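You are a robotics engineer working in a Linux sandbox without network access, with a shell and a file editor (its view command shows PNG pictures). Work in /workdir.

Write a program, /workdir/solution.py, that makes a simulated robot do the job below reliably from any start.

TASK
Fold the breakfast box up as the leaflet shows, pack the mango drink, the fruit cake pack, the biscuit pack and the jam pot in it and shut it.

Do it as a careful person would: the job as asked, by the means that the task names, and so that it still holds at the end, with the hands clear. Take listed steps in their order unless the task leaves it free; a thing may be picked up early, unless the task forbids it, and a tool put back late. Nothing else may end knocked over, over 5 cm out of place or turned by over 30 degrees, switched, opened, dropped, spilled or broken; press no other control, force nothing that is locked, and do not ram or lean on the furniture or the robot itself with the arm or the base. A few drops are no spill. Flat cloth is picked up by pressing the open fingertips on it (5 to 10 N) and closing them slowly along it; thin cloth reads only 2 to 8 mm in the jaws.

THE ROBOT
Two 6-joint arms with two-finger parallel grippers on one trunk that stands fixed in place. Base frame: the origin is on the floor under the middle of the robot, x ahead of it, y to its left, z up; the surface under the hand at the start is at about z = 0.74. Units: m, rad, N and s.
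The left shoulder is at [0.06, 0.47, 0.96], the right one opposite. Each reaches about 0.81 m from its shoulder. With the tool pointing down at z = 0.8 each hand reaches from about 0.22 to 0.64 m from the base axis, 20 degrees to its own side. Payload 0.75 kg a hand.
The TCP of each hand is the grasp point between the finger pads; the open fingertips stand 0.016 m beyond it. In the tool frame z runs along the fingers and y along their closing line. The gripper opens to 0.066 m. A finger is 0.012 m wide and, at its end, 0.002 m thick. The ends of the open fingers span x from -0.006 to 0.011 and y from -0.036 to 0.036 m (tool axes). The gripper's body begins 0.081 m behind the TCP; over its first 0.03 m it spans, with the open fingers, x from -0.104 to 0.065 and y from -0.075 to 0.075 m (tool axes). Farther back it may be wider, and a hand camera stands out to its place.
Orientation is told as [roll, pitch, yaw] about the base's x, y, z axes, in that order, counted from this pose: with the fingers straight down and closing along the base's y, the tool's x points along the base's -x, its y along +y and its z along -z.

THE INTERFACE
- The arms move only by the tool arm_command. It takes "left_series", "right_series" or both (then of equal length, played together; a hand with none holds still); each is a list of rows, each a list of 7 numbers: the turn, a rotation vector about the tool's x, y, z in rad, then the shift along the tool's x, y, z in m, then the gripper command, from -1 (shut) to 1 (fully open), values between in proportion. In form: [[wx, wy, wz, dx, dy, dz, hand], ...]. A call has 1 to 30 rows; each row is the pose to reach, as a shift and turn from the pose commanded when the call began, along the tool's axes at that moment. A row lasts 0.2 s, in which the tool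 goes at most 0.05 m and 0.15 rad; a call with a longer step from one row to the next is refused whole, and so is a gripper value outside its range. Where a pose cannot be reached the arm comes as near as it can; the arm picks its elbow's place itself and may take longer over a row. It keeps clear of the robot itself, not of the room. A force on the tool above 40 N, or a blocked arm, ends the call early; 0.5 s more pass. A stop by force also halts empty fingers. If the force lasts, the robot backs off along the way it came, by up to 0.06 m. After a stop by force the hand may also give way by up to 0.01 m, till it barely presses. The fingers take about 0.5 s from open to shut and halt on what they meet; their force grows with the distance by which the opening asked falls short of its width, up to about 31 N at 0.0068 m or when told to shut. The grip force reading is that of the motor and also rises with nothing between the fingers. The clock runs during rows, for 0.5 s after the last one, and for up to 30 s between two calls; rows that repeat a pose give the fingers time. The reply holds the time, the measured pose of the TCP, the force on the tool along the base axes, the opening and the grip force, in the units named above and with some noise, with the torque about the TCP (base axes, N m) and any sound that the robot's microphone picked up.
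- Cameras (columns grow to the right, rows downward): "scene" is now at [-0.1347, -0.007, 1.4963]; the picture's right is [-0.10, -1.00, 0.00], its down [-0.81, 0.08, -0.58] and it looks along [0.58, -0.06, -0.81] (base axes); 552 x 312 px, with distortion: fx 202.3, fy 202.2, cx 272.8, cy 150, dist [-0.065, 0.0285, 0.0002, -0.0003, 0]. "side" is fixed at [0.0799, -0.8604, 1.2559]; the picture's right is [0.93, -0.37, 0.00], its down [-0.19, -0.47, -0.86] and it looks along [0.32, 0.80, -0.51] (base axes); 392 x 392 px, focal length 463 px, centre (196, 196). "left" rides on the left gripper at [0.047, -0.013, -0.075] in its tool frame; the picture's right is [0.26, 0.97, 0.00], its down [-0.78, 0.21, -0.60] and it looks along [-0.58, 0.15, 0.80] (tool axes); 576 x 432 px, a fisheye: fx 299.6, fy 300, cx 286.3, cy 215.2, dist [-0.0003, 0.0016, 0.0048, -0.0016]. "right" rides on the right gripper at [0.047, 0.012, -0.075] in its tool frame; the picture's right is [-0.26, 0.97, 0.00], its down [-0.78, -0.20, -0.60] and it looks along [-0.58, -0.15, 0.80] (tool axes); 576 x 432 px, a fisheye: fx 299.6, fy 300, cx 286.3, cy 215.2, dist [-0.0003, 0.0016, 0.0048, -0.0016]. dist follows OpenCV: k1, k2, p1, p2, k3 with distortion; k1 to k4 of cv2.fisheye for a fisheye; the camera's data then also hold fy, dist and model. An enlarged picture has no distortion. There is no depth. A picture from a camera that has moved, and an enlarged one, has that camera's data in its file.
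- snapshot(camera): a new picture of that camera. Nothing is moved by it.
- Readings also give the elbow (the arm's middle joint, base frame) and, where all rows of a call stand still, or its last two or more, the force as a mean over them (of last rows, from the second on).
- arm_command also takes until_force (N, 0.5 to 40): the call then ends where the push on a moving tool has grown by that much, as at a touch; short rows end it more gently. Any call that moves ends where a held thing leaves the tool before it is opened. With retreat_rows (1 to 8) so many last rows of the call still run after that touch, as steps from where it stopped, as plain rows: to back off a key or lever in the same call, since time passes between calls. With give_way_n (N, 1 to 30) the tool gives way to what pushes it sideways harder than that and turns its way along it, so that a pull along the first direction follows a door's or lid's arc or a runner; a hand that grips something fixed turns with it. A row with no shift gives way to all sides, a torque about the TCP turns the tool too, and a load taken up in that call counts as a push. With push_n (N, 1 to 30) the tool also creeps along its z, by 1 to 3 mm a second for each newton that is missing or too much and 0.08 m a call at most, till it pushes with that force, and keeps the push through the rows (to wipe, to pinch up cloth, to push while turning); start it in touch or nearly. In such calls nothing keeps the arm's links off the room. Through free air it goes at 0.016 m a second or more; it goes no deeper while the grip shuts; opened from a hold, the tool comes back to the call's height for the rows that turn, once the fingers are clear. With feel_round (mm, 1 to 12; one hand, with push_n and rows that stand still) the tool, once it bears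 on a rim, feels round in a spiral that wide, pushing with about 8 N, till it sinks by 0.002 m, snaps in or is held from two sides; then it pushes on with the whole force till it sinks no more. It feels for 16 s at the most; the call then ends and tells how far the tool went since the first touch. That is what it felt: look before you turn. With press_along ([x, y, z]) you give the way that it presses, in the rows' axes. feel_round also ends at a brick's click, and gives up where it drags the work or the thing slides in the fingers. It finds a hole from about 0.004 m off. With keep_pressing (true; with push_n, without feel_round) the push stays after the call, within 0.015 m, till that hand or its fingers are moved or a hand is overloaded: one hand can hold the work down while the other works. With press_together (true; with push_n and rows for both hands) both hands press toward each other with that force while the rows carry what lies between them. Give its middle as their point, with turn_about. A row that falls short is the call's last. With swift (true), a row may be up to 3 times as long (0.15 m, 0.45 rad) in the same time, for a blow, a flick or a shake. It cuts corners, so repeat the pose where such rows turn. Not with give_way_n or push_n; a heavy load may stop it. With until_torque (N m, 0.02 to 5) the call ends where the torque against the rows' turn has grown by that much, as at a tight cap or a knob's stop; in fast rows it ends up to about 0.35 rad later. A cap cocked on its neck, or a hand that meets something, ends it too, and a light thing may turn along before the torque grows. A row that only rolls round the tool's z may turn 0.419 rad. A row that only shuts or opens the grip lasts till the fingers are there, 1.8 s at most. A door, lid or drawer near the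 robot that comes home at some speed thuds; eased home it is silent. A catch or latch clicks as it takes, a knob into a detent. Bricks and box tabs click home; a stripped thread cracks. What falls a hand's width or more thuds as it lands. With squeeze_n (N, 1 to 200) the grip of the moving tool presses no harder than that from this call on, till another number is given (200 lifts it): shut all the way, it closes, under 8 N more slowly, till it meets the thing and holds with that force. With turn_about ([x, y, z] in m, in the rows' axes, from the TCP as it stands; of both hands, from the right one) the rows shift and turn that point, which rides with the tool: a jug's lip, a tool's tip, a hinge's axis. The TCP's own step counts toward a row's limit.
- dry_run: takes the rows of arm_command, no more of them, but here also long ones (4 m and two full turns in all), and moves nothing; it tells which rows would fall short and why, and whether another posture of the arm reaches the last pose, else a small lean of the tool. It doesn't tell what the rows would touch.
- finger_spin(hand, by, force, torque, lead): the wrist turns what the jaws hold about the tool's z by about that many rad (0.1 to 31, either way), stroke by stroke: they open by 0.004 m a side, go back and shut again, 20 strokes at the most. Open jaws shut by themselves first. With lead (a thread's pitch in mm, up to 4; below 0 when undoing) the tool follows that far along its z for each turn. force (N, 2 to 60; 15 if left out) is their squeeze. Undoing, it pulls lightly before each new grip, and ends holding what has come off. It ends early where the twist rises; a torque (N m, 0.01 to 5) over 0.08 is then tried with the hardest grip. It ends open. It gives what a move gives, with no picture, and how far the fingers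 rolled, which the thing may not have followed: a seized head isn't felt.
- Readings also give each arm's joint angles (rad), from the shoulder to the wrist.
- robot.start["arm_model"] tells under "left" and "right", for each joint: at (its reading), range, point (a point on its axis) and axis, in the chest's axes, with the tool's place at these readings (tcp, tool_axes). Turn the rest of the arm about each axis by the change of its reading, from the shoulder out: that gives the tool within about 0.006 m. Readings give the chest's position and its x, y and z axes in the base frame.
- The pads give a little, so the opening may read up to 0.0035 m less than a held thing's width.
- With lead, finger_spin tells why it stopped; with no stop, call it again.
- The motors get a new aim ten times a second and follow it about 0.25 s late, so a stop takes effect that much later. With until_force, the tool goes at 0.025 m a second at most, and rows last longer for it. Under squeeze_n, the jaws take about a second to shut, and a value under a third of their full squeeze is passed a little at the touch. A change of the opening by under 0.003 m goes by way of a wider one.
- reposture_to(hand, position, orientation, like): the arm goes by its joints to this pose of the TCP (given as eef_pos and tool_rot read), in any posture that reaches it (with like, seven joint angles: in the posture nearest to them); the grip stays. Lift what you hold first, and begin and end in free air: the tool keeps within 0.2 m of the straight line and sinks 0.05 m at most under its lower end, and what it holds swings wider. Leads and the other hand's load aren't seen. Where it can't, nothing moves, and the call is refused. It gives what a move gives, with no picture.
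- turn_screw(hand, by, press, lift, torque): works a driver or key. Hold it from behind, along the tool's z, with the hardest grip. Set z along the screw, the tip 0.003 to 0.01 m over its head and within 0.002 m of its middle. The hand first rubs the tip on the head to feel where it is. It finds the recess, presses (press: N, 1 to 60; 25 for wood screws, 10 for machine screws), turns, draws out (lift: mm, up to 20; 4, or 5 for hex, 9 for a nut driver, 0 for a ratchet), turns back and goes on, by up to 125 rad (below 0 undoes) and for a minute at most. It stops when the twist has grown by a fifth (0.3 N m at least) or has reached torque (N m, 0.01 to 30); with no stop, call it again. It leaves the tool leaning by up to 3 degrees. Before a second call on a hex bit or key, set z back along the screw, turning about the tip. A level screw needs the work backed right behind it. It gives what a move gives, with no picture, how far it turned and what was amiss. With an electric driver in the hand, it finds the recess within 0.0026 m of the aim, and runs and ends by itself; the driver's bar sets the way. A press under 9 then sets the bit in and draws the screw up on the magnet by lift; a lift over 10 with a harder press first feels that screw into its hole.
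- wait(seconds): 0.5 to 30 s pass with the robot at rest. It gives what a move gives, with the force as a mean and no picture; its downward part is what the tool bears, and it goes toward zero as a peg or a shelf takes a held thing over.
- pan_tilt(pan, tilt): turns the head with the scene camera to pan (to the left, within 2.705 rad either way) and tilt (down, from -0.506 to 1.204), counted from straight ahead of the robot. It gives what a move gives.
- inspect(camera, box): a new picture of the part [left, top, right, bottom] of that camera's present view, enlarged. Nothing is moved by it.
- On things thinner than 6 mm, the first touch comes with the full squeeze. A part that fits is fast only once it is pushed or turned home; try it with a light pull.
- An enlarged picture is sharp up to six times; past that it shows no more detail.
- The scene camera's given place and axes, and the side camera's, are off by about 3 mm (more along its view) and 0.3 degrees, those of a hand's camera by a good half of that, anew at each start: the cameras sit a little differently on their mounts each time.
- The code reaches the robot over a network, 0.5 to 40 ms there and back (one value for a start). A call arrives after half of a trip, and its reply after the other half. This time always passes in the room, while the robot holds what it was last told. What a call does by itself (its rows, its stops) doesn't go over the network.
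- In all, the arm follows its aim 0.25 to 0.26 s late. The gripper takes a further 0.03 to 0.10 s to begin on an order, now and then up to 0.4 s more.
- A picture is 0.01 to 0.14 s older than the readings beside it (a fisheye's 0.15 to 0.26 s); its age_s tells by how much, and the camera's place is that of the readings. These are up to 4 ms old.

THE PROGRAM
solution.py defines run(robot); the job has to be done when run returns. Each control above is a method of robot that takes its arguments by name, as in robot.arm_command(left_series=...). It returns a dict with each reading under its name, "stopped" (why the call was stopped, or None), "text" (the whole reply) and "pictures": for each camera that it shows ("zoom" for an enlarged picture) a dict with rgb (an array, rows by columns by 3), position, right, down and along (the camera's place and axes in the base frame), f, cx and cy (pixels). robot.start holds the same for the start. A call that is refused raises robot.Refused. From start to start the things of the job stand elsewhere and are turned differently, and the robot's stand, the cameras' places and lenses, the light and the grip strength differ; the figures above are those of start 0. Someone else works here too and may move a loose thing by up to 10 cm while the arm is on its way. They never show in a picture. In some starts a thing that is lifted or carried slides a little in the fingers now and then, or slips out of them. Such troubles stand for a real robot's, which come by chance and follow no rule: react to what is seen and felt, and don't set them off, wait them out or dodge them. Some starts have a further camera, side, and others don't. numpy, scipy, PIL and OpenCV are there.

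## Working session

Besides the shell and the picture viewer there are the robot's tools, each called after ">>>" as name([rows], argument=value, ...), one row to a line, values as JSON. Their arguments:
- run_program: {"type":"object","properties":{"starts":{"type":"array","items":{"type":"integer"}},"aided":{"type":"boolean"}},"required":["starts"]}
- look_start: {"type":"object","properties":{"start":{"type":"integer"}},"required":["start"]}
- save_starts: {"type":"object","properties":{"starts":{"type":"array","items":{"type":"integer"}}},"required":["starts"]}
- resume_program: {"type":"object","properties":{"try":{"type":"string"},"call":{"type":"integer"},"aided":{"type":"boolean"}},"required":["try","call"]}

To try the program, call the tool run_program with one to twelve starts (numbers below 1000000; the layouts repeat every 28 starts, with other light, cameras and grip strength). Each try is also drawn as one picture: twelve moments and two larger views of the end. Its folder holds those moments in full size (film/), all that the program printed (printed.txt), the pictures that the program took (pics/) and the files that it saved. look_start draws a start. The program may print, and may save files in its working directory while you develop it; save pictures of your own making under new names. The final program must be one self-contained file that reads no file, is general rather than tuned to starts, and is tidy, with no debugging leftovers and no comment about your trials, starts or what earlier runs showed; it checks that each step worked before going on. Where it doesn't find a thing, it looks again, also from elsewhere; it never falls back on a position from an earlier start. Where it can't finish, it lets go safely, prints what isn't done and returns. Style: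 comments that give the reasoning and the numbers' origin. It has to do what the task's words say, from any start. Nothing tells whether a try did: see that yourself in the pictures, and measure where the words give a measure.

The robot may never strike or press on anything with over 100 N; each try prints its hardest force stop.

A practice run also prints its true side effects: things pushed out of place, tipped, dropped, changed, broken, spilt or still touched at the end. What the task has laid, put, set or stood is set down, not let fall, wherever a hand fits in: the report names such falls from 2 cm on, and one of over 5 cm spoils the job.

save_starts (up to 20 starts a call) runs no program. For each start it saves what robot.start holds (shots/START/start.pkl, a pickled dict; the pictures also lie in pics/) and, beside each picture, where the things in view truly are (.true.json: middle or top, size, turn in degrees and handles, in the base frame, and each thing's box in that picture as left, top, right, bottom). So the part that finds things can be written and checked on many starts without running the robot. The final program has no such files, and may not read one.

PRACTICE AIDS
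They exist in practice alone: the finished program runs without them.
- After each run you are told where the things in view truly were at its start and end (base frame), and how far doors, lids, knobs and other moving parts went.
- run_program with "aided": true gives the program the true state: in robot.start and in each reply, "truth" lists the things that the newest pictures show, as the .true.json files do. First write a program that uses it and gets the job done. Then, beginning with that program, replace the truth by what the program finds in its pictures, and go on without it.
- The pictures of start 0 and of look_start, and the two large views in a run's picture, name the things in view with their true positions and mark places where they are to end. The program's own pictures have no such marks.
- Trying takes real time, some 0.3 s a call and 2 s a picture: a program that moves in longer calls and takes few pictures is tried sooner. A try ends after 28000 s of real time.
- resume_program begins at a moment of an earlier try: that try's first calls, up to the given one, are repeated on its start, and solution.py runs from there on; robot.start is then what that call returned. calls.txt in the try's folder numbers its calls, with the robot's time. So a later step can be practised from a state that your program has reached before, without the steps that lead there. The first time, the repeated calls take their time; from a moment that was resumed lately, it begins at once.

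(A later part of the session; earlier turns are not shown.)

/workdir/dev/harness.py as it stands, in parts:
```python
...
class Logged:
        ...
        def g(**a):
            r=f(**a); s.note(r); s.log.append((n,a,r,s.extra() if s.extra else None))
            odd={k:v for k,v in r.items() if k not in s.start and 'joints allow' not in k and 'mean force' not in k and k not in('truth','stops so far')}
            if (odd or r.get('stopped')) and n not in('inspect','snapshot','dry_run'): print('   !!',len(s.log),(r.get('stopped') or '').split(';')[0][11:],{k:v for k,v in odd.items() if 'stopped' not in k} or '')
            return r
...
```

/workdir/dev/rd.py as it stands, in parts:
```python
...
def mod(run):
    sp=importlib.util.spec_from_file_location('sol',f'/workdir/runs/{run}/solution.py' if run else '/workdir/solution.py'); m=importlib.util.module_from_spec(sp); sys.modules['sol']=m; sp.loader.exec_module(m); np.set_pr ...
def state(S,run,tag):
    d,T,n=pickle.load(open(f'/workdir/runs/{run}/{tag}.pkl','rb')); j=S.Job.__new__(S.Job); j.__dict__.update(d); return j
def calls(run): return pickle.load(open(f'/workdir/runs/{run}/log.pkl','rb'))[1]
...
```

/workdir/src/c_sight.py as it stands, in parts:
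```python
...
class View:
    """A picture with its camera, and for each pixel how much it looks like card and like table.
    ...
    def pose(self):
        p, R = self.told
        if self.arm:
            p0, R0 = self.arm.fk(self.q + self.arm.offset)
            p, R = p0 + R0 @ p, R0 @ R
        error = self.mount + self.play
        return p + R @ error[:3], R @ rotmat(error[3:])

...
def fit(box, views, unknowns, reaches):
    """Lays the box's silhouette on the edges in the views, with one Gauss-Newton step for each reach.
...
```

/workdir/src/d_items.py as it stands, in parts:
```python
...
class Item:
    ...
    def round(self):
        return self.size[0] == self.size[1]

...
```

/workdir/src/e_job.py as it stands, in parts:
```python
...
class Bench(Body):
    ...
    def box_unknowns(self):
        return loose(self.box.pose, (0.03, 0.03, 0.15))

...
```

View /workdir/pics/g.png

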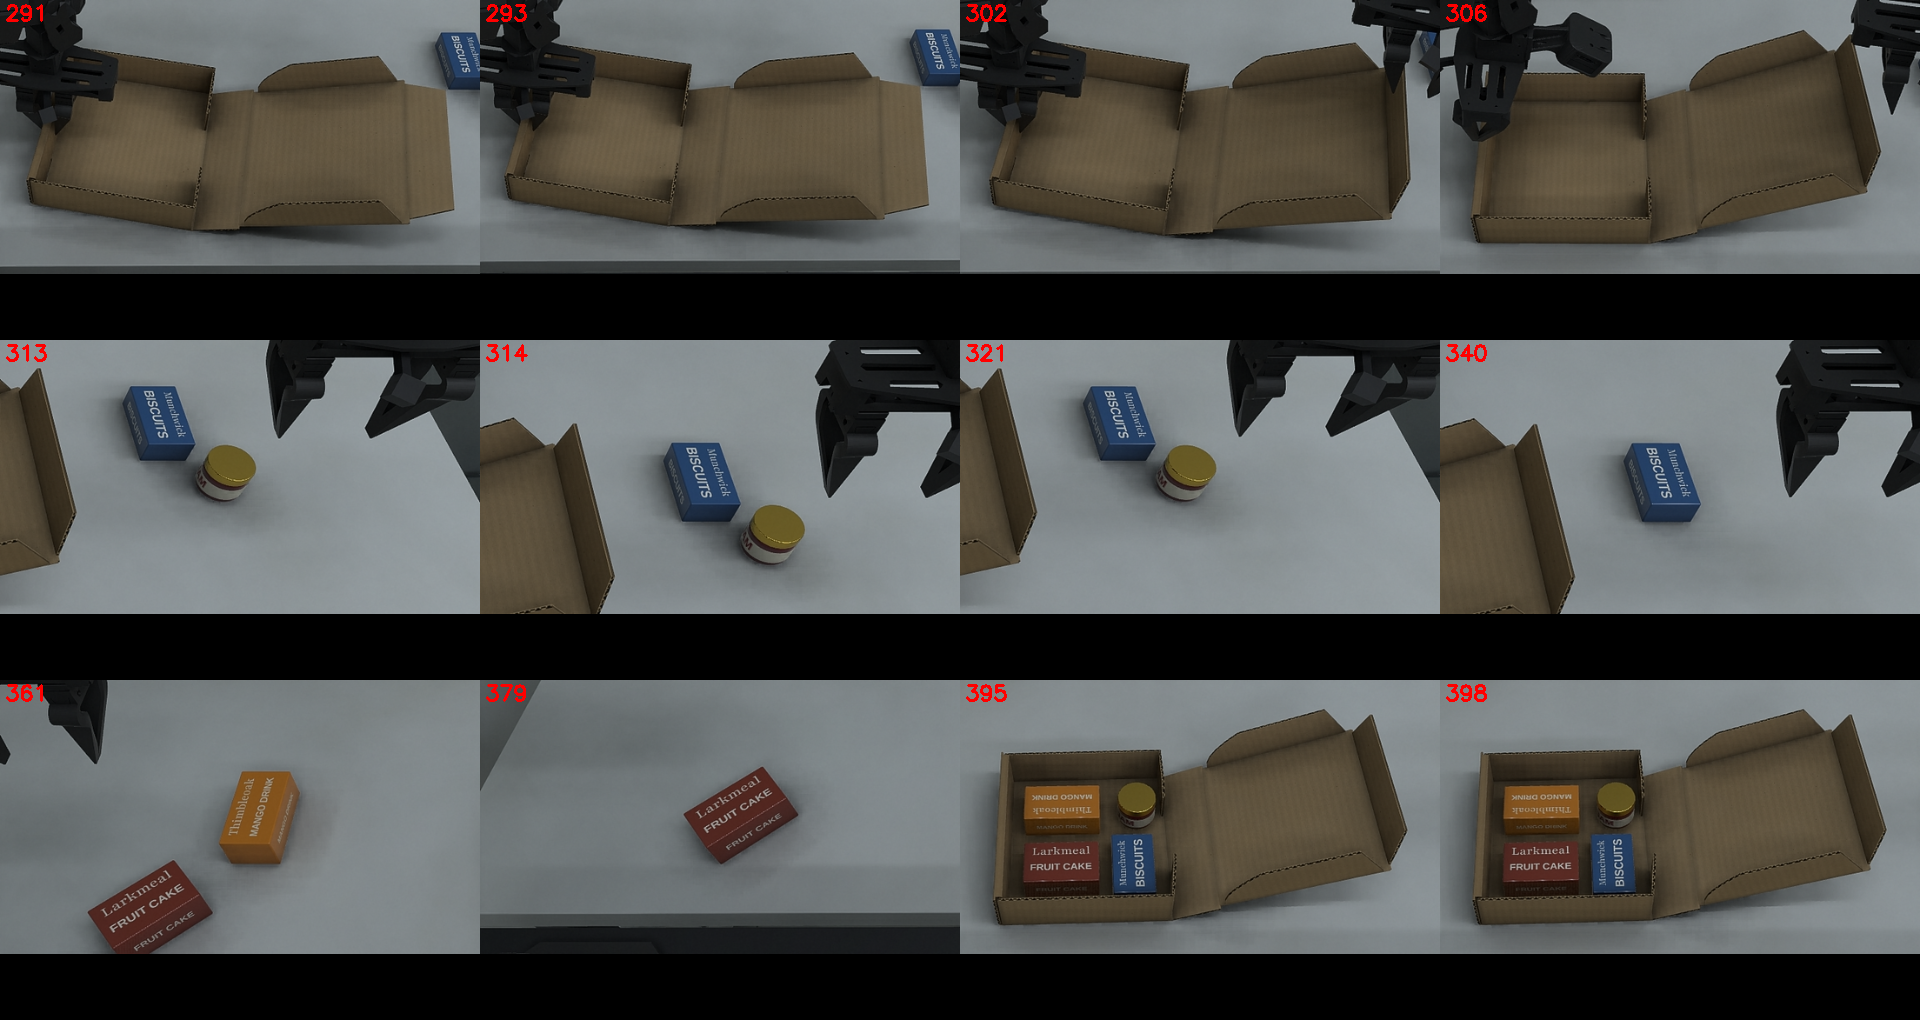

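```bash
cd /workdir && ls runs/069_start119/*.pkl | xargs -n1 basename | grep -v '^[0-9]' | tr '\n' ' '; python3 - <<'E'
import sys; sys.path.insert(0,'dev')
from rd import *
import json,cv2
S=mod('069_start119')
def pic(run,n):
    d=json.load(open(f'runs/{run}/pics/{n:03d}_zoom.json')); d['rgb']=cv2.imread(f'runs/{run}/pics/{n:03d}_zoom.png')[...,::-1]; return d
for tag,ns in (('fold_wing16',(291,293)),('fold_flap17',(302,)),('set_out18',(306,317,318,335,336,355,356,375,376,393,395,398))):
    j=state(S,'069_start119',tag)
    for n in ns:
        v=S.View(pic('068_start119',n),j.mounts['scene'])
        b=j.box; keep=b.pose.copy(),dict(b.angles)
        S.fit(b,[v],j.box_unknowns(),(20,12,8))
        cr=['back','lid','near wing','far wing','flap']
        r=S.fit(b,[v],j.box_unknowns()+[(b.angles,c,15.) for c in cr],(20,12,8,5,5))
        print(n,r[0],round(r[1],2),{c:round(b.angles[c],1) for c in cr},b.pose*[1000,1000,57.3])
        if r[0]<80: b.pose[:]=keep[0]; b.angles.update(keep[1])
L=calls('069_start119')
print(L[300][2].keys())
for k in range(250,370):
    r=L[k][2]
    if 'truth' in r and r['truth']:
        print(k+1,str(r['truth'])[:1200]); break
E
```

```text
calibrate1.pkl count_in24.pkl fold_ears10.pkl fold_ears9.pkl fold_flap17.pkl fold_front11.pkl fold_side7.pkl fold_side8.pkl fold_wing15.pkl fold_wing16.pkl log.pkl raise_lid14.pkl roll_front12.pkl seat_tabs13.pkl set_aside3.pkl set_aside4.pkl set_aside5.pkl set_aside6.pkl set_out18.pkl shut.pkl shut_lid25.pkl stow20.pkl stow21.pkl stow22.pkl stow23.pkl take_stock19.pkl take_stock2.pkl 291 173 0.32 {'back': np.float64(22.3), 'lid': np.float64(-3.1), 'near wing': np.float64(88.8), 'far wing': np.float64(87.5), 'flap': np.float64(0.7)} [ 394.4   -7.6 -190.6]
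293 175 0.3 {'back': np.float64(22.9), 'lid': np.float64(-3.9), 'near wing': np.float64(89.6), 'far wing': np.float64(87.6), 'flap': np.float64(0.9)} [ 394.5   -7.8 -190.6]
302 165 0.35 {'back': np.float64(25.2), 'lid': np.float64(0.1), 'near wing': np.float64(90.3), 'far wing': np.float64(88.7), 'flap': np.float64(61.5)} [ 394.    -9.1 -191.2]
306 167 0.32 {'back': np.float64(25.2), 'lid': np.float64(-0.1), 'near wing': np.float64(90.1), 'far wing': np.float64(89.3), 'flap': np.float64(62.6)} [ 397.4   22.8 -180.5]
317 213 0.43 {'back': np.float64(25.0), 'lid': np.float64(-0.0), 'near wing': np.float64(92.6), 'far wing': np.float64(89.2), 'flap': np.float64(62.6)} [ 397.2   23.2 -180.4]
318 214 0.41 {'back': np.float64(25.1), 'lid': np.float64(-0.2), 'near wing': np.float64(94.9), 'far wing': np.float64(89.2), 'flap': np.float64(62.6)} [ 397.2   23.1 -180.4]
335 210 0.37 {'back': np.float64(25.2), 'lid': np.float64(-0.2), 'near wing': np.float64(97.1), 'far wing': np.float64(89.2), 'flap': np.float64(62.5)} [ 397.2   23.1 -180.4]
336 209 0.38 {'back': np.float64(25.1), 'lid': np.float64(-0.2), 'near wing': np.float64(99.1), 'far wing': np.float64(89.1), 'flap': np.float64(62.5)} [ 397.3   23.1 -180.4]
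355 181 0.35 {'back': np.float64(21.7), 'lid': np.float64(-1.1), 'near wing': np.float64(101.3), 'far wing': np.float64(89.0), 'flap': np.float64(62.4)} [ 393.6   18.6 -178.2]
356 180 0.36 {'back': np.float64(21.5), 'lid': np.float64(-0.9), 'near wing': np.float64(103.1), 'far wing': np.float64(88.9), 'flap': np.float64(62.4)} [ 393.6   18.5 -178.2]
375 198 0.39 {'back': np.float64(21.6), 'lid': np.float64(-0.4), 'near wing': np.float64(104.2), 'far wing': np.float64(89.0), 'flap': np.float64(62.1)} [ 393.6   18.6 -178.3]
376 199 0.41 {'back': np.float64(21.4), 'lid': np.float64(-0.3), 'near wing': np.float64(105.2), 'far wing': np.float64(88.9), 'flap': np.float64(62.1)} [ 393.6   18.6 -178.3]
393 178 0.3 {'back': np.float64(21.5), 'lid': np.float64(-0.5), 'near wing': np.float64(105.7), 'far wing': np.float64(88.9), 'flap': np.float64(62.4)} [ 393.7   18.4 -178.3]
395 216 0.44 {'back': np.float64(21.5), 'lid': np.float64(-0.4), 'near wing': np.float64(106.7), 'far wing': np.float64(88.9), 'flap': np.float64(62.3)} [ 393.6   18.6 -178.3]
398 215 0.42 {'back': np.float64(21.4), 'lid': np.float64(-0.4), 'near wing': np.float64(107.5), 'far wing': np.float64(88.9), 'flap': np.float64(62.3)} [ 393.6   18.6 -178.3]
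dict_keys(['stopped', 'text', 'time_s', 'left_eef_pos', 'left_tool_rot', 'left_contact_force', 'left_torque', 'left_finger_gap', 'left_finger_force', 'left_joint angles', 'left_elbow', 'right_eef_pos', 'right_tool_rot', 'right_contact_force', 'right_torque', 'right_finger_gap', 'right_finger_force', 'right_joint angles', 'right_elbow', "left joints allow a turn about the tool's z of", "right joints allow a turn about the tool's z of", 'chest position', 'chest axes', 'head pan, tilt', 'truth', 'pictures'])
251 [{'name': 'breakfast box', 'centre': [0.388, -0.009, 0.744], 'size': [0.193, 0.183, 0.003], 'yaw': 170.0, 'tilt': 0, 'foot_top_z': [0.742, 0.746]}, {'name': 'mango drink', 'centre': [0.432, 0.371, 0.756], 'size': [0.084, 0.046, 0.033], 'yaw': 0.0, 'tilt': 0, 'foot_top_z': [0.74, 0.773]}, {'name': 'breakfast box inside', 'top': [0.388, -0.011, 0.745], 'size': [0.166, 0.146], 'yaw': 170.0}, {'name': 'fruit cake pack', 'centre': [0.329, 0.442, 0.756], 'size': [0.08, 0.05, 0.032], 'yaw': -48.0, 'tilt': 0, 'foot_top_z': [0.74, 0.772]}, {'name': 'biscuit pack', 'centre': [0.512, -0.435, 0.753], 'size': [0.075, 0.045, 0.026], 'yaw': -180.0, 'tilt': 0, 'foot_top_z': [0.74, 0.766]}, {'name': 'jam pot', 'centre': [0.445, -0.479, 0.757], 'size': [0.043, 0.043, 0.035], 'yaw': 174.0, 'tilt': 0, 'foot_top_z': [0.74, 0.775]}, {'name': 'breakfast box front wall', 'centre': [0.404, 0.081, 0.769], 'moves': 'turns', 'axis': [0.99, -0.17, 0.0], 'pivot': [0.404, 0.081, 0.743], 'now': 90.2, 'shut_open': [90.0, 0.0]}, {'name': 'breakfast box inner wall', 'centre': [0.402, 0.075, 0.769], 'handles': [[0.402, 0.075, 0.752]], 'moves': 'turns', 'axis': [0.99, -0.17, 0.0], 'pivot': [0.402, 0.074, 0.794], 'now'
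```

```bash
cd /workdir && python3 - <<'E'
import cv2,numpy as np
ims=[]
for n in (336,355,398,412,425,464):
    im=cv2.imread(f'runs/068_start119/pics/{n}_zoom.png'); s=min(900/im.shape[1],510/im.shape[0]); im=cv2.resize(im,None,fx=s,fy=s,interpolation=cv2.INTER_CUBIC)
    im=np.clip(im*1.6,0,255).astype(np.uint8)
    c=np.zeros((510,900,3),np.uint8); c[:im.shape[0],:im.shape[1]]=im; cv2.putText(c,str(n),(5,20),0,0.7,(0,0,255),2); ims.append(c)
cv2.imwrite('pics/g.png',np.vstack([np.hstack(ims[i:i+2]) for i in (0,2,4)]))
E
sed -n 300,380p runs/068_start119/calls.txt | tr '\n' ';'; ls runs/068_start119/pics | grep png | tail -32 | tr '\n' ' '
```

```text
300 532.9 s inspect;301 536.5 s arm_command;302 536.5 s snapshot;303 537.5 s arm_command;304 537.5 s snapshot;305 540.0 s arm_command;306 543.3 s arm_command;307 544.5 s arm_command;308 549.0 s arm_command;309 553.7 s arm_command;310 555.0 s arm_command;311 557.0 s arm_command;312 558.3 s arm_command;313 559.8 s arm_command;314 559.9 s snapshot;315 559.9 s inspect;316 560.0 s inspect;317 564.8 s arm_command;318 568.5 s arm_command;319 568.5 s snapshot;320 568.6 s inspect;321 571.2 s arm_command;322 571.2 s snapshot;323 572.2 s arm_command;324 572.2 s snapshot;325 575.2 s arm_command;326 578.2 s arm_command;327 579.4 s arm_command;328 583.9 s arm_command;329 586.5 s arm_command;330 588.6 s arm_command;331 590.4 s arm_command;332 591.9 s arm_command;333 591.9 s snapshot;334 592.0 s inspect;335 592.1 s inspect;336 596.8 s arm_command;337 596.8 s snapshot;338 596.9 s inspect;339 600.3 s arm_command;340 600.3 s snapshot;341 601.3 s arm_command;342 601.3 s snapshot;343 604.2 s arm_command;344 607.1 s arm_command;345 608.3 s arm_command;346 612.8 s arm_command;347 614.1 s arm_command;348 616.1 s arm_command;349 618.3 s arm_command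;350 619.8 s arm_command;351 619.8 s snapshot;352 620.0 s inspect;353 624.7 s arm_command;354 624.7 s inspect;355 625.0 s snapshot;356 626.8 s arm_command;357 626.8 s inspect;358 630.6 s arm_command;359 631.8 s arm_command;360 636.3 s arm_command;361 637.0 s arm_command;362 639.4 s arm_command;363 640.5 s arm_command;364 641.9 s arm_command;365 644.0 s arm_command;366 647.8 s arm_command;367 648.8 s pan_tilt;368 649.8 s wait;369 649.8 s snapshot;370 652.8 s arm_command;371 652.8 s inspect;372 656.5 s arm_command;373 657.6 s arm_command;374 661.8 s arm_command;375 662.9 s arm_command;376 664.0 s arm_command;377 665.4 s arm_command;378 667.5 s arm_command;379 672.1 s arm_command;380 673.1 s pan_tilt;340_zoom.png 342_right.png 344_right.png 354_right.png 355_zoom.png 356_zoom.png 360_scene.png 361_zoom.png 363_left.png 365_left.png 374_left.png 375_zoom.png 376_zoom.png 378_scene.png 379_zoom.png 381_left.png 383_left.png 392_left.png 393_zoom.png 395_zoom.png 396_scene.png 398_zoom.png 410_scene.png 412_zoom.png 423_scene.png 425_zoom.png 436_scene.png 438_zoom.png 449_scene.png 451_zoom.png 462_scene.png 464_zoom.png 
```

View /workdir/pics/g.png

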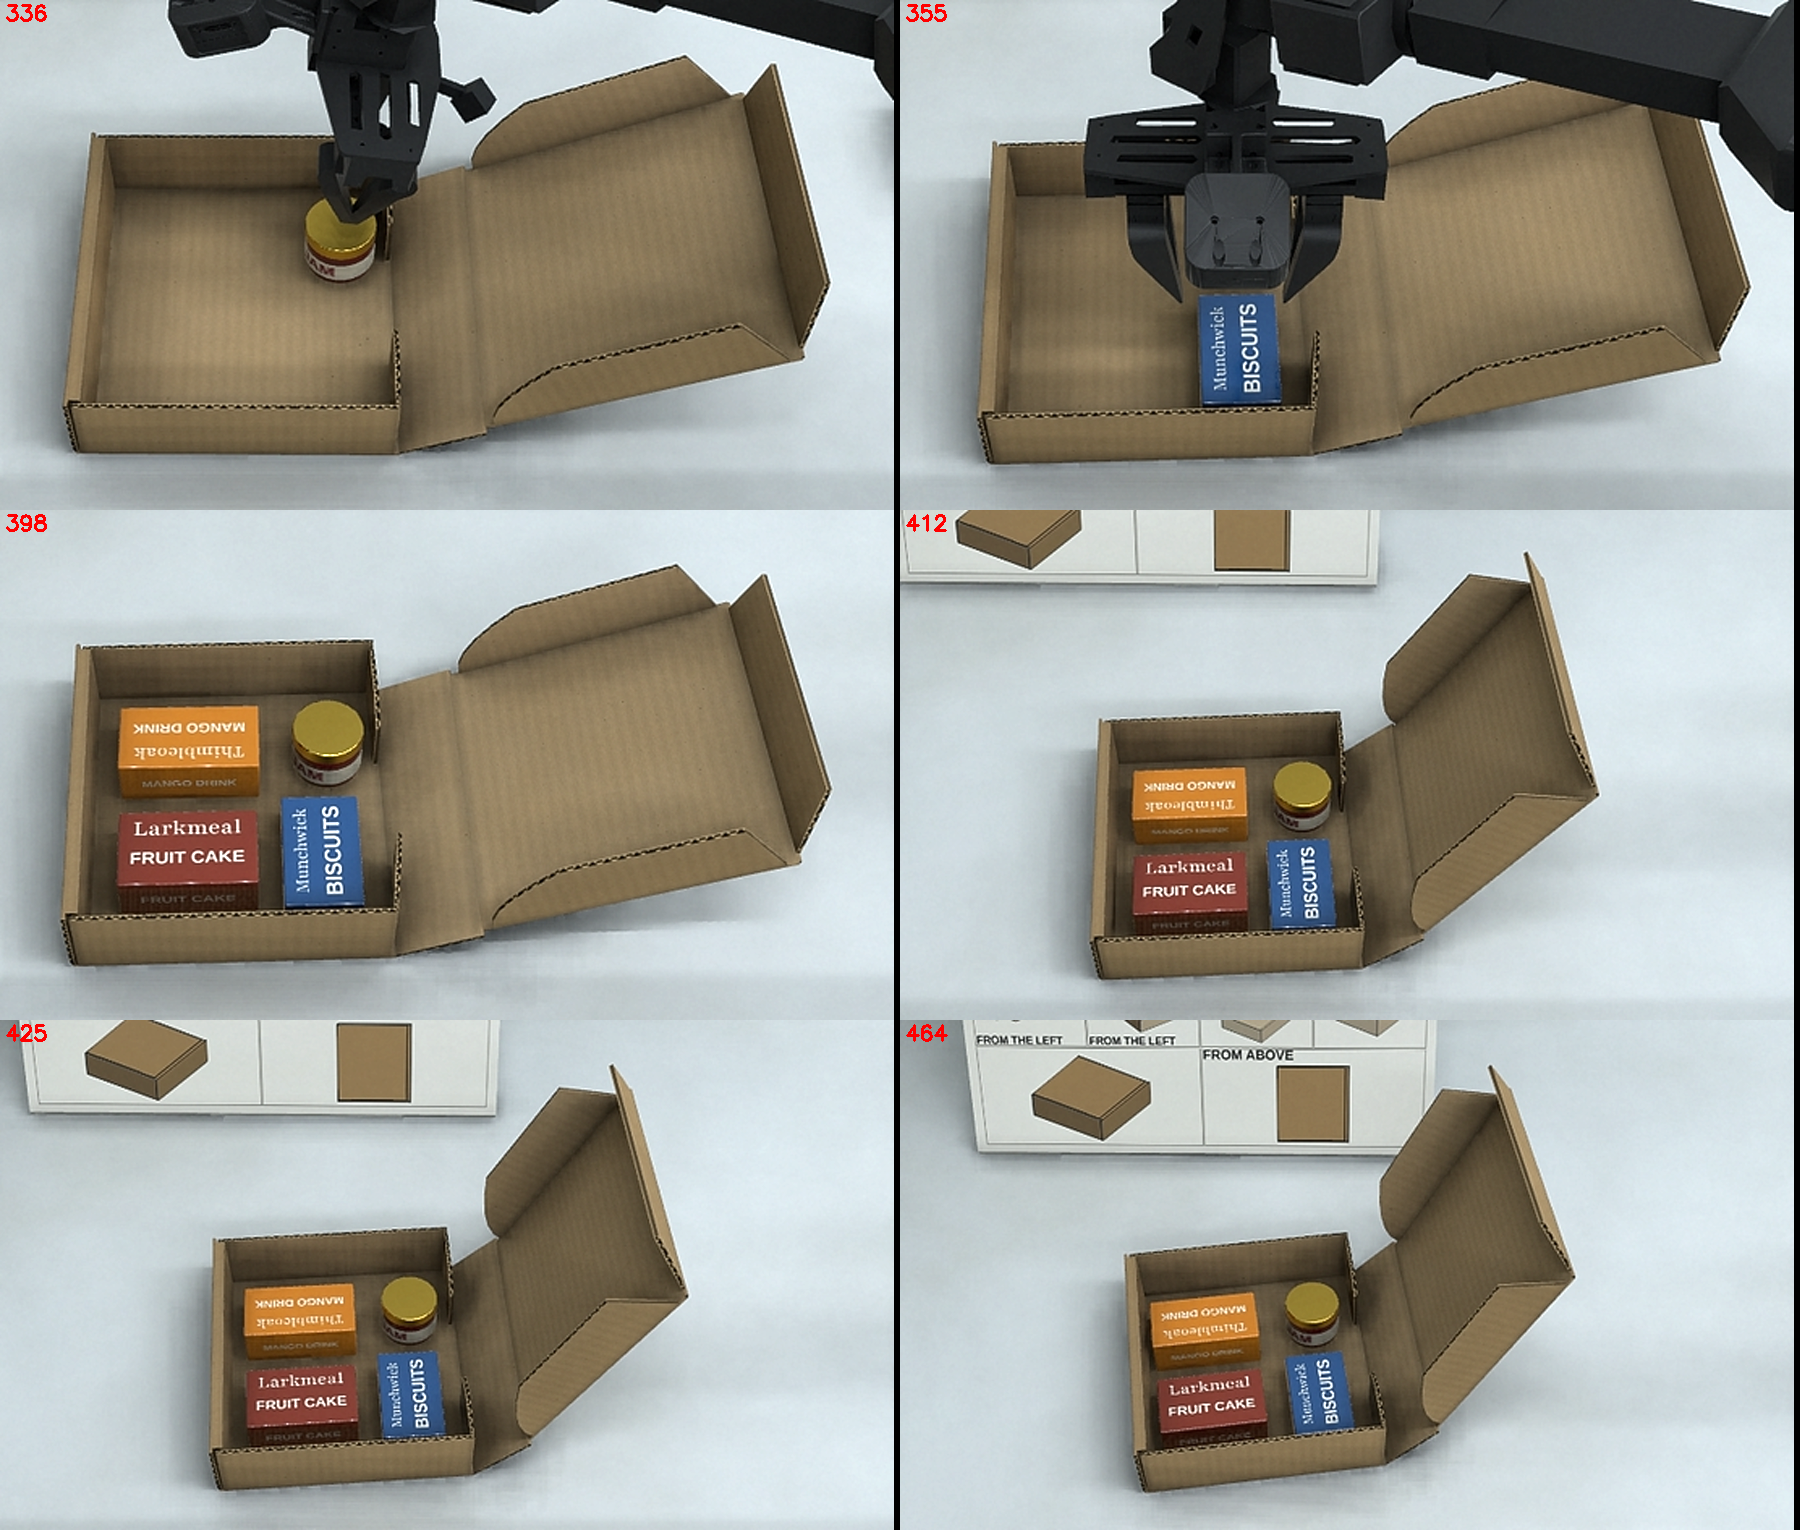

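```bash
cd /workdir && cat mk.sh && cat dev/e13.py && cat dev/e19.py && ls dev && cat dev/tail.py 2>/dev/null | head -120
```

```text
#!/bin/bash
cd /workdir; cat src/*.py dev/harness.py dev/ex.py "$@" > solution.py
def experiment(robot):
    j=Job(robot); j.work(); j.box_view(); mark(j,'shut')
PLAN=[(['up'],'flat'),(['over','has near wing'],'astride'),(['bent'],'flat'),(['rolled','upright'],'flap in'),(['has front'],'flat'),(['backed','has flap'],'astride'),(['straight','pinched'],'flat'),(['far back ear','has lid'],'flap in')]
class T(Job):
    def say(s,arm=None,tag='',spot=(0,0,0)):
        say(s,arm,tag,spot)
        if tag in s.aborts: s.aborts.remove(tag); raise Failed(f'ABORT {tag}')
    def shut_lid(s):
        if 'flat' in s.aborts:
            s.aborts.remove('flat'); s.travel({s.rear:[s.at((0,260,z),hand(0)) for z in (120,5)]+[s.at((0,260,5),hand(0))]*15},height=170)
            s.move({s.rear:[s.raised(s.rear,150)]}); raise Failed('ABORT flat')
        Job.shut_lid(s)
def experiment(robot):
    j=T(robot); a,b=PLAN[int(re.search(r'start(\d+)',os.getcwd()).group(1))%8]; j.aborts=a+[b]; j.work(); j.box_view(); mark(j,'shut')
a10.py
a2.py
a3.py
a4.py
a5.py
a6.py
a7.py
a8.py
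a9.py
base0.py
box.py
cal.pkl
cam.py
clear.py
d1.py
d2.py
dry.py
e1.py
e10.py
e11.py
e12.py
e13.py
e14.py
e15.py
e16.py
e17.py
e18.py
e19.py
e2.py
e3.py
e4.py
e5.py
e6.py
e7.py
e7_walk.py
e8.py
e9.py
ed.py
ex.py
f_fold_clamp.txt
fake.py
harness.py
items_eval.py
items_set.py
kin.py
lag.pkl
lint.py
mkfinal.py
moved.py
piv.py
rd.py
rect.py
rollstat.py
sheet.py
sum.sh
sum2.sh
t.sh
t1.py
t2.py
t3.py
t4.py
t5.py
t6.py
t7.py
t8.py
top.py
```

```bash
cd /workdir && cat dev/harness.py dev/ex.py && cat src/a_motion.py
```

```text
# ---- development harness ----
import pickle, traceback, os
np.set_printoptions(precision=4, suppress=True, linewidth=220)
TRUE={'front':'front wall','top':'wall top','inner':'inner wall','back':'back wall','lid':'lid','flap':'lid flap','sideR':'right side','sideL':'left side','earBR':'right back ear','earBL':'left back ear','earFR':'right front ear','earFL':'left front ear','wingR':'right lid wing','wingL':'left lid wing'}
class Logged:
    def __init__(s,robot):
        s._r=robot; s.first=s.start=robot.start; s.Refused=robot.Refused; s.log=[]; s.T={}; s.seen=set(); s.note(robot.start); s.keys=None; s.only=None; s.extra=None
    def note(s,r):
        if r.get('truth'):
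            s.seen={t['name'] for t in r['truth']}
            for t in r['truth']: s.T[t['name']]=t
            b='breakfast box back wall'
            if b not in s.seen and {'breakfast box lid','breakfast box'}<=s.seen:
                B=s.T['breakfast box']; d=np.subtract(s.T['breakfast box lid']['pivot'],B['centre']); s.T[b]=dict(now=round(float(np.degrees(np.arctan2(d[2],np.hypot(*d[:2])-.0915)))))
    def ang(s,*names): return ' '.join(f"{n}={s.T['breakfast box '+TRUE[n]]['now']}"+('' if 'breakfast box '+TRUE[n] in s.seen else '?') for n in (names or s.only or TRUE) if 'breakfast box '+TRUE[n] in s.T and (names or abs(s.T['breakfast box '+TRUE[n]]['now'])>0.9))
    def box(s): t=s.T['breakfast box']; return t['centre'],t['yaw'],t['tilt']
    def __getattr__(s,n):
        if n.startswith('__'): raise AttributeError(n)
        f=getattr(s._r,n)
        def g(**a):
            r=f(**a); s.note(r); s.log.append((n,a,r,s.extra() if s.extra else None))
            odd={k:v for k,v in r.items() if k not in s.start and 'joints allow' not in k and 'mean force' not in k and k not in('truth','stops so far')}
            if (odd or r.get('stopped')) and n not in('inspect','snapshot','dry_run'): print('   !!',len(s.log),(r.get('stopped') or '').split(';')[0][11:],{k:v for k,v in odd.items() if 'stopped' not in k} or '')
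            return r
        return g
def run(robot):
    global LG
    import sys
    import types
    m=sys.modules['sol']=types.ModuleType('sol')
    for k,v in list(globals().items()):
        if isinstance(v,(type,types.FunctionType)) and getattr(v,'__module__','')==Arm.__init__.__module__: v.__module__='sol'; setattr(m,k,v)
    keep=sys.stdout; sys.stdout=open('dev.txt','w',buffering=1)
    LG=Logged(robot)
    try: experiment(LG)
    except Exception: print(*[f"{f.name}:{f.lineno}" for f in traceback.extract_tb(sys.exc_info()[2])[1:]],"Error",repr(sys.exc_info()[1]))
    finally:
        sys.stdout=keep
        pickle.dump((LG.first,LG.log),open('log.pkl','wb'))


def true_pose(truth):
    T={t['name']:t for t in truth}; b=T['breakfast box']; A=[0j]; Bp=[complex(*b['centre'][:2])]
    for k,c in (('front',-91.5j),('back',91.5j),('sideR',96.5),('sideL',-96.5)):
        if 'breakfast box '+TRUE[k] in T: A.append(c); Bp.append(complex(*T['breakfast box '+TRUE[k]]['pivot'][:2]))
    if all(abs(T.get('breakfast box '+n,{'now':9})['now'])<2 for n in('lid','back wall')):
        for k,c in (('lid',142.7j),('flap',315.6j),('wingR',92+229.4j),('wingL',-92+229.4j)):
            if 'breakfast box '+TRUE[k] in T: A.append(c); Bp.append(complex(*T['breakfast box '+TRUE[k]]['pivot'][:2]))
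    A=np.array(A)/1000; Bp=np.array(Bp)
    z=np.sum((Bp-Bp.mean())*np.conj(A-A.mean()))+.003*np.exp(1j*np.radians(b['yaw'])); z/=abs(z); c=Bp.mean()-z*A.mean()
    return c.real,c.imag,float(np.angle(z))
def err(j):
    if 'breakfast box' not in LG.T: return ''
    d=j.box.pose-true_pose([LG.T[n] for n in LG.seen|{'breakfast box'}]); d[2]=(d[2]+np.pi)%(2*np.pi)-np.pi
    return 'err'+str(np.round(d*[1000,1000,57.3],1))+(f" tilt {LG.box()[2]}" if LG.box()[2] else '')
def show(j,arm=None,tag='',spot=(0,0,0)):
    print(tag,len(LG.log),j.reply['time_s'],*((arm.name[0],np.round(j.where(arm,spot),1),'F',np.round(np.array(j.reply[arm.name+'_contact_force'])@j.box.axes()),round(arm.opening*1000,1)) if arm else ()),LG.ang(),err(j))
def mark(j,tag):
    """a moment to resume from"""
    pickle.dump(({k:v for k,v in j.__dict__.items() if k!='robot'},LG.T,len(LG.log)),open(tag+'.pkl','wb')); print('MARK',tag,len(LG.log),j.reply['time_s'],LG.ang(),err(j))
def restore(cls,robot,src,tag):
    d,T,n=pickle.load(open(f'/workdir/runs/{src}/{tag}.pkl','rb')); j=cls.__new__(cls); j.__dict__.update(d); j.robot=robot
    robot.T={**T,**robot.T}; robot.log=[None]*n
    if type(robot._r).__name__=='Fake': robot._r.fake(j)
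    return j
def say(s,arm=None,tag='',spot=(0,0,0)):
    show(s,arm,tag,spot)
    if type(LG._r).__name__!='Fake': pickle.dump(({k:v for k,v in s.__dict__.items() if k!='robot'},LG.T,len(LG.log)),open(f'{len(LG.log)}.pkl','wb'))
Bench.say=say
def note(s,what,found):
    if isinstance(what,str): return print('  ',what,found)
    if not found: return print('   see',what.name,'nothing')
    c,p,size=found[0]; t=LG.T.get(what.name)
    print('   see',what.name[:5],round(c,1),np.round(np.multiply(p,[1000,1000,57.3])),'' if size==what.shapes[0][0] else size,*(['err',np.round((np.subtract(p[:2],t['centre'][:2]))*1000),round((np.degrees(p[2])-t['yaw']+90)%180-90),'tilt',t.get('tilt')] if t and what.name in LG.seen else []))
Bench.note=note
Bench.mark=mark
def peek(s,tag,*arms):
    s.box_view(); [s.hand_view(a) for a in arms]; mark(s,'peek_'+tag.replace(' ','_'))
Bench.peek=peek
"""Folds the breakfast box as its leaflet shows, packs the food in it and shuts it.

The blank is modelled as panels joined by creases. Fitting the model's silhouette to the pictures tells where the
box is and how far its creases are bent; at the outset the same fit calibrates the joints and the cameras, with the
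flat blank as the target. Card springs back, so every crease is bent well past the angle at which it is to rest.
The arms are soft and their force readings are mostly friction, so forces are made by commanding beyond the touch,
and steps are judged by pictures, by the fingers' opening, by where the hand got to and by clicks. After a step
that fails, the hands let go, the box is found anew and the step is tried again.

Frames and names
  base frame  m and rad.
  box frame   mm and degrees, from the middle of the box's base: z up, y toward the lid, x toward the robot. It is
              left-handed where the lid lies to the left, so that one description of the moves serves both ways.
  near, far   the side of the box toward the robot, and the other one.
  fore, rear  the hand on the side of the front wall, and the one on the side of the lid.
  waypoint    (point between the fingertips, tool axes, opening[, force to exert]), in the base frame.
"""
import re

import cv2
import numpy as np
from scipy.optimize import least_squares
from scipy.spatial.transform import Rotation as Rot

# ------------------------------------------------------------------------------------------------ moving the arms

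X, Y, UP = np.eye(3)
# The tool's axes at zero roll, pitch and yaw, and the gripper's full opening in mm.
DOWN = np.diag([-1.0, 1.0, -1.0])
OPEN = 66.0
# Between the fingertips, from the TCP: they stand 16 mm beyond it and span -6 to 11 mm in x.
TIP = np.array([0.002, 0.0, 0.016])
# Link lengths from the robot's arm model; the upper arm has a 59.55 mm offset at the elbow, hence its BEND. Of the
# seven joints that are read the third never moves, so there are six here.
UPPER, BEND, FORE, HAND = np.hypot(0.3, 0.05955), np.arctan2(0.05955, 0.3), 0.3, 0.2
# The part of the joints' ranges in which the robot follows, keeping off the straight elbow and the straight wrist.
Q_LOW = np.array([-2.9, -1.7, 0.5, -2.9, 0.25, -2.9])
Q_HIGH = np.array([2.9, 1.12, 2.95, 2.9, 2.08, 2.9])
# The joints' measured stiffness in N m per rad; it comes to about 1 N per mm at the fingertips.
STIFF = np.array([250.0, 265.0, 227.0, 78.0, 70.0, 10.0])


def unit(v):
    return np.asarray(v, float) / np.linalg.norm(v)


def turn(axis, angle):
    x, y, z = axis
    k = np.array([[0, -z, y], [z, 0, -x], [-y, x, 0]], float)
    return np.eye(3) + np.sin(angle) * k + (1 - np.cos(angle)) * k @ k


def spin(axis, degrees):
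    return turn(axis, np.radians(degrees))


def rotvec(R):
    return Rot.from_matrix(R).as_rotvec()


def rotmat(w):
    return Rot.from_rotvec(w).as_matrix()


def tilted(along):
    """The least turn that takes straight down to this direction."""
    axis = np.cross(-UP, unit(along))
    return rotmat(axis / np.sinc(np.arccos(np.clip(-unit(along)[2], -1, 1)) / np.pi))


def hand(heading, lean_x=0.0, lean_y=0.0):
    """Tool axes: fingers down, the camera's side toward heading, the wrist leant toward x and y (all in degrees)."""
    c, s = np.cos(np.radians(heading)), np.sin(np.radians(heading))
    return rotmat(np.radians([-lean_y, lean_x, 0])) @ np.array([[c, s, 0], [s, -c, 0], [0, 0, -1]])


class Failed(Exception):
    """A step has not done what it was to do."""


class OutOfReach(Failed):
    """The robot reports that a hand ended short of its aim."""


class Arm:
    """One arm: where it is (q, tip, R), where it is meant to be (aim, gap, push) and what it was told (cmd)."""

    def __init__(self, name, reply):
        self.name = name
        self.side = 1 if name == 'left' else -1
        self.shoulder = np.array([0.06, 0.47 * self.side, 0.96])
        # True joint angles less their readings, as the calibration finds them.
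        self.offset = np.zeros(6)
        self.read(reply)
        # The first command is not told; it lies above the reading by the shoulder's sag.
        self.cmd = self.fk(self.q - np.eye(6)[1] * 0.012)
        self.aim, self.aim_q = (self.tip, self.R), self.q.copy()
        # Which way each joint has last been driven through its friction, from -1 to 1.
        self.slack = np.zeros(6)
        self.push = np.zeros(3)
        self.gap = OPEN / 1000

    def read(self, reply):
        # The tool's pose is read more finely than the joints are, so they are worked out from it.
        self.q = self.ik(np.array(reply[self.name + '_eef_pos']),
                         Rot.from_euler('xyz', reply[self.name + '_tool_rot']).as_matrix() @ DOWN)
        p, self.R = self.fk(self.q + self.offset)
        self.tip = p + self.R @ TIP
        self.opening = reply[self.name + '_finger_gap']

    def fk(self, q):
        """The TCP and the tool's axes at these joint angles."""
        s = -self.side
        A = turn(UP, s * q[0])
        reach = UPPER * np.sin(q[1] + BEND) + FORE * np.sin(q[1] + q[2])
        rise = UPPER * np.cos(q[1] + BEND) + FORE * np.cos(q[1] + q[2])
        R = A @ turn(Y, q[1] + q[2]) @ turn(UP, s * q[3]) @ turn(Y, q[4]) @ turn(UP, s * q[5])
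        return self.shoulder + A @ [reach, 0, rise] + HAND * R[:, 2], R

    def ik(self, p, R):
        """The joint angles for this TCP and these axes, with the elbow up."""
        s = -self.side
        w = p - HAND * R[:, 2] - self.shoulder
        heading, d = np.arctan2(w[1], w[0]), np.linalg.norm(w)
        elbow = np.arccos(np.clip((d * d - UPPER ** 2 - FORE ** 2) / (2 * UPPER * FORE), -1, 1))
        lean = np.arccos(w[2] / d) - np.arctan2(FORE * np.sin(elbow), UPPER + FORE * np.cos(elbow))
        W = (turn(UP, heading) @ turn(Y, lean + elbow)).T @ R
        return np.array([s * heading, lean - BEND, elbow + BEND, s * np.arctan2(W[1, 2], W[0, 2]),
                         np.arccos(np.clip(W[2, 2], -1, 1)), s * np.arctan2(W[2, 1], -W[2, 0])])

    def jacobian(self, q):
        """How the fingertips move with each joint."""
        p, R = self.fk(q)
        moved = [self.fk(q + d) for d in np.eye(6) * 1e-6]
        return np.array([p2 - p + (R2 - R) @ TIP for p2, R2 in moved]).T / 1e-6

    def lead(self, q):
        """How far the command must lie beyond q for the joints to come to rest at q.

        Gravity makes them sag, and friction stops them short by a band. Both are fits to the readings, in mrad,
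        linear in how far the upper arm (a) and the forearm (b) reach out; they leave about 2 mm at the fingertips.
        """
        a, b = UPPER * np.sin(q[1] + BEND), FORE * np.sin(q[1] + q[2])
        sag = np.array([0, 68 * a + 52 * b - 5, 16 - 52 * a - 28 * b, 0, 34 * a + 11 * b - 9, 0])
        band = np.array([3, 9 + 26 * a + 20 * b, 7, 3, 4.5, 3])
        return (band * self.slack - sag) / 1000

    def halt(self, forget):
        """After a stop the robot aims at where the arm is."""
        self.slack = np.zeros(6)
        self.cmd = self.fk(self.q + self.lead(self.q))
        if forget:
            self.aim, self.aim_q, self.push = (self.tip, self.R), self.q, np.zeros(3)

    def joints_for(self, tip, R):
        return self.ik(tip - R @ TIP, R) - self.offset

    def turning(self, start, end, shares):
        """Tool axes between two poses: the fingers swing the short way, and roll the way that the wrist can."""
        rolls = []
        for tip, R in (start, end):
            outward = tip - self.shoulder
            x, y, _ = tilted(R[:, 2]).T @ R[:, 0]
            bearing = np.arctan2(outward[1], outward[0])
            rolls.append(bearing + (np.arctan2(y, x) - bearing) % (2 * np.pi) - np.pi)
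        return [tilted(start[1][:, 2] * (1 - u) + end[1][:, 2] * u) @ turn(UP, rolls[0] * (1 - u) + rolls[1] * u) @ DOWN
                for u in shares]

    def margin(self, tip, R):
        """How far this pose is from the nearest joint limit, in rad; below 0 it is out of reach."""
        q = self.joints_for(tip, R)
        return min((q - Q_LOW).min(), (Q_HIGH - q).min())


class Body:
    """The robot: turns waypoints into calls and keeps track of the replies."""

    def __init__(self, robot):
        self.robot = robot
        self.reply = robot.start
        self.arms = [Arm(name, robot.start) for name in ('left', 'right')]
        self.left, self.right = self.arms
        # Whether the robot's last command is only estimated.
        self.astray = True
        self.clicks = self.force_stops = 0

    def call(self, name, **args):
        try:
            self.reply = getattr(self.robot, name)(**args)
        except self.robot.Refused as refusal:
            for arm in self.arms:
                arm.halt(forget=True)
            # Where it is the reset that is refused, the estimate has to do.
            self.astray = name != 'reposture_to'
            raise Failed(f'the robot refuses: {refusal}') from None
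        self.clicks += str(self.reply.get('heard')).count('click')
        for arm in self.arms:
            arm.read(self.reply)

    def reset(self):
        """Rows count from the robot's last command, which it does not tell; a move by the joints fixes it exactly."""
        for arm in self.arms:
            p, R = arm.cmd
            self.call('reposture_to', hand=arm.name, position=p.tolist(), like=np.insert(arm.ik(p, R), 2, 0).tolist(),
                      orientation=Rot.from_matrix(R @ DOWN).as_euler('xyz').tolist())
        self.astray = False

    def divide(self, paths, step, swing):
        """The waypoints cut into rows of at most step m, swing rad or 10 N, alike in number for both hands."""
        rows = {arm: [] for arm in paths}
        last = {arm: (*arm.aim, arm.gap, arm.push) for arm in paths}
        for k in range(max(map(len, paths.values()))):
            goal = {arm: (*path[min(k, len(path) - 1)], np.zeros(3))[:4] for arm, path in paths.items()}
            n = 1
            for arm, (p, R, _, push) in goal.items():
                p0, R0, _, push0 = last[arm]
                build = np.linalg.norm(push - push0) / 10
                n = max(n, np.linalg.norm(p - p0) / step + build, np.linalg.norm(rotvec(R0.T @ R)) / swing + build)
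            n = int(np.ceil(n - 1e-6))
            for arm, (p, R, gap, push) in goal.items():
                p0, R0, _, push0 = last[arm]
                w = rotvec(R0.T @ R)
                rows[arm] += [(p0 + (p - p0) * u, R0 @ rotmat(w * u), gap, push0 + (push - push0) * u)
                              for u in np.arange(1, n + 1) / n]
            last = goal
        return rows

    def move(self, paths, step=0.035, swing=0.11, hold=0, carrying=False, **options):
        """Takes the hands straight through their waypoints ({arm: [waypoint, ...]}) and stays for hold more rows."""
        rows = {arm: path + path[-1:] * hold for arm, path in self.divide(paths, step, swing).items()}
        for arm, path in rows.items():
            for p, R, *_ in path:
                if arm.margin(p, R) < 0:
                    raise Failed(f'the {arm.name} hand cannot reach {p.round(3)}')
        orders = []
        for row in zip(*rows.values()):
            orders.append({arm: (*arm.cmd, arm.gap) for arm in self.arms})
            for arm, (tip, R, gap, push) in zip(rows, row):
                q = arm.joints_for(tip, R)
                arm.slack = np.clip(arm.slack + (q - arm.aim_q) / 0.001, -1, 1)
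                arm.aim, arm.aim_q, arm.gap, arm.push = (tip, R), q, gap, push
                # The joints are springs: winding each up by its share of the torque gives the push.
                orders[-1][arm] = *arm.fk(q + arm.lead(q) + arm.jacobian(q).T @ push / STIFF), gap
        self.play(list(rows), orders, carrying, options)

    def play(self, moving, orders, carrying, options):
        """Sends the orders, in as many calls as they need, and fails where the robot stops."""
        while orders:
            done = self.send(moving, orders, options)
            stopped = self.reply['stopped'] or next((key for key in self.reply if 'out of reach' in key), None)
            if not stopped:
                orders = orders[done[-1] + 1:]
                continue
            # The robot also stops where card that only leant on the fingers leaves them. Then the move goes on,
            # with both hands, since the stop has taken the push off the one that holds the work down.
            harmless = 'left the tool' in stopped and not carrying
            moving, self.astray = self.arms, True
            for arm in self.arms:
                arm.halt(forget=not harmless)
            if not harmless:
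                self.force_stops += 'passed its limit' in stopped
                raise (OutOfReach if 'out of reach' in stopped else Failed)(stopped.split(';')[0])
            row = re.search(r'row (\d+)', stopped)
            done = done[:int(row.group(1))] if row else done
            orders = orders[min(done[-1], len(orders) - 1):]

    def send(self, arms, orders, options):
        """Plays as many of the orders as fit one call; returns which order each of its rows belongs to."""
        series, belongs = {arm: [] for arm in arms}, []
        origin = {arm: arm.cmd for arm in arms}
        for k, order in enumerate(orders):
            steps = {arm: (order[arm][0] - arm.cmd[0], rotvec(arm.cmd[1].T @ order[arm][1])) for arm in arms}
            # Just under a row's limits; twenty such rows stay within the half turn that a rotation vector can tell.
            n = 1 + int(max(max(np.linalg.norm(d) / 0.048, np.linalg.norm(w) / 0.135) for d, w in steps.values()))
            if belongs and len(belongs) + n > 20:
                break
            belongs += [k] * n
            for arm, (d, w) in steps.items():
                (p0, R0), (p, R) = origin[arm], arm.cmd
                grip = np.clip(2000 * order[arm][2] / OPEN - 1, -1, 1)
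                series[arm] += [np.r_[rotvec(R0.T @ R @ rotmat(w * u)), R0.T @ (p + d * u - p0), grip].tolist()
                                for u in np.arange(1, n + 1) / n]
                arm.cmd = order[arm][:2]
        self.call('arm_command', **{arm.name + '_series': rows for arm, rows in series.items()}, **options)
        return belongs
```

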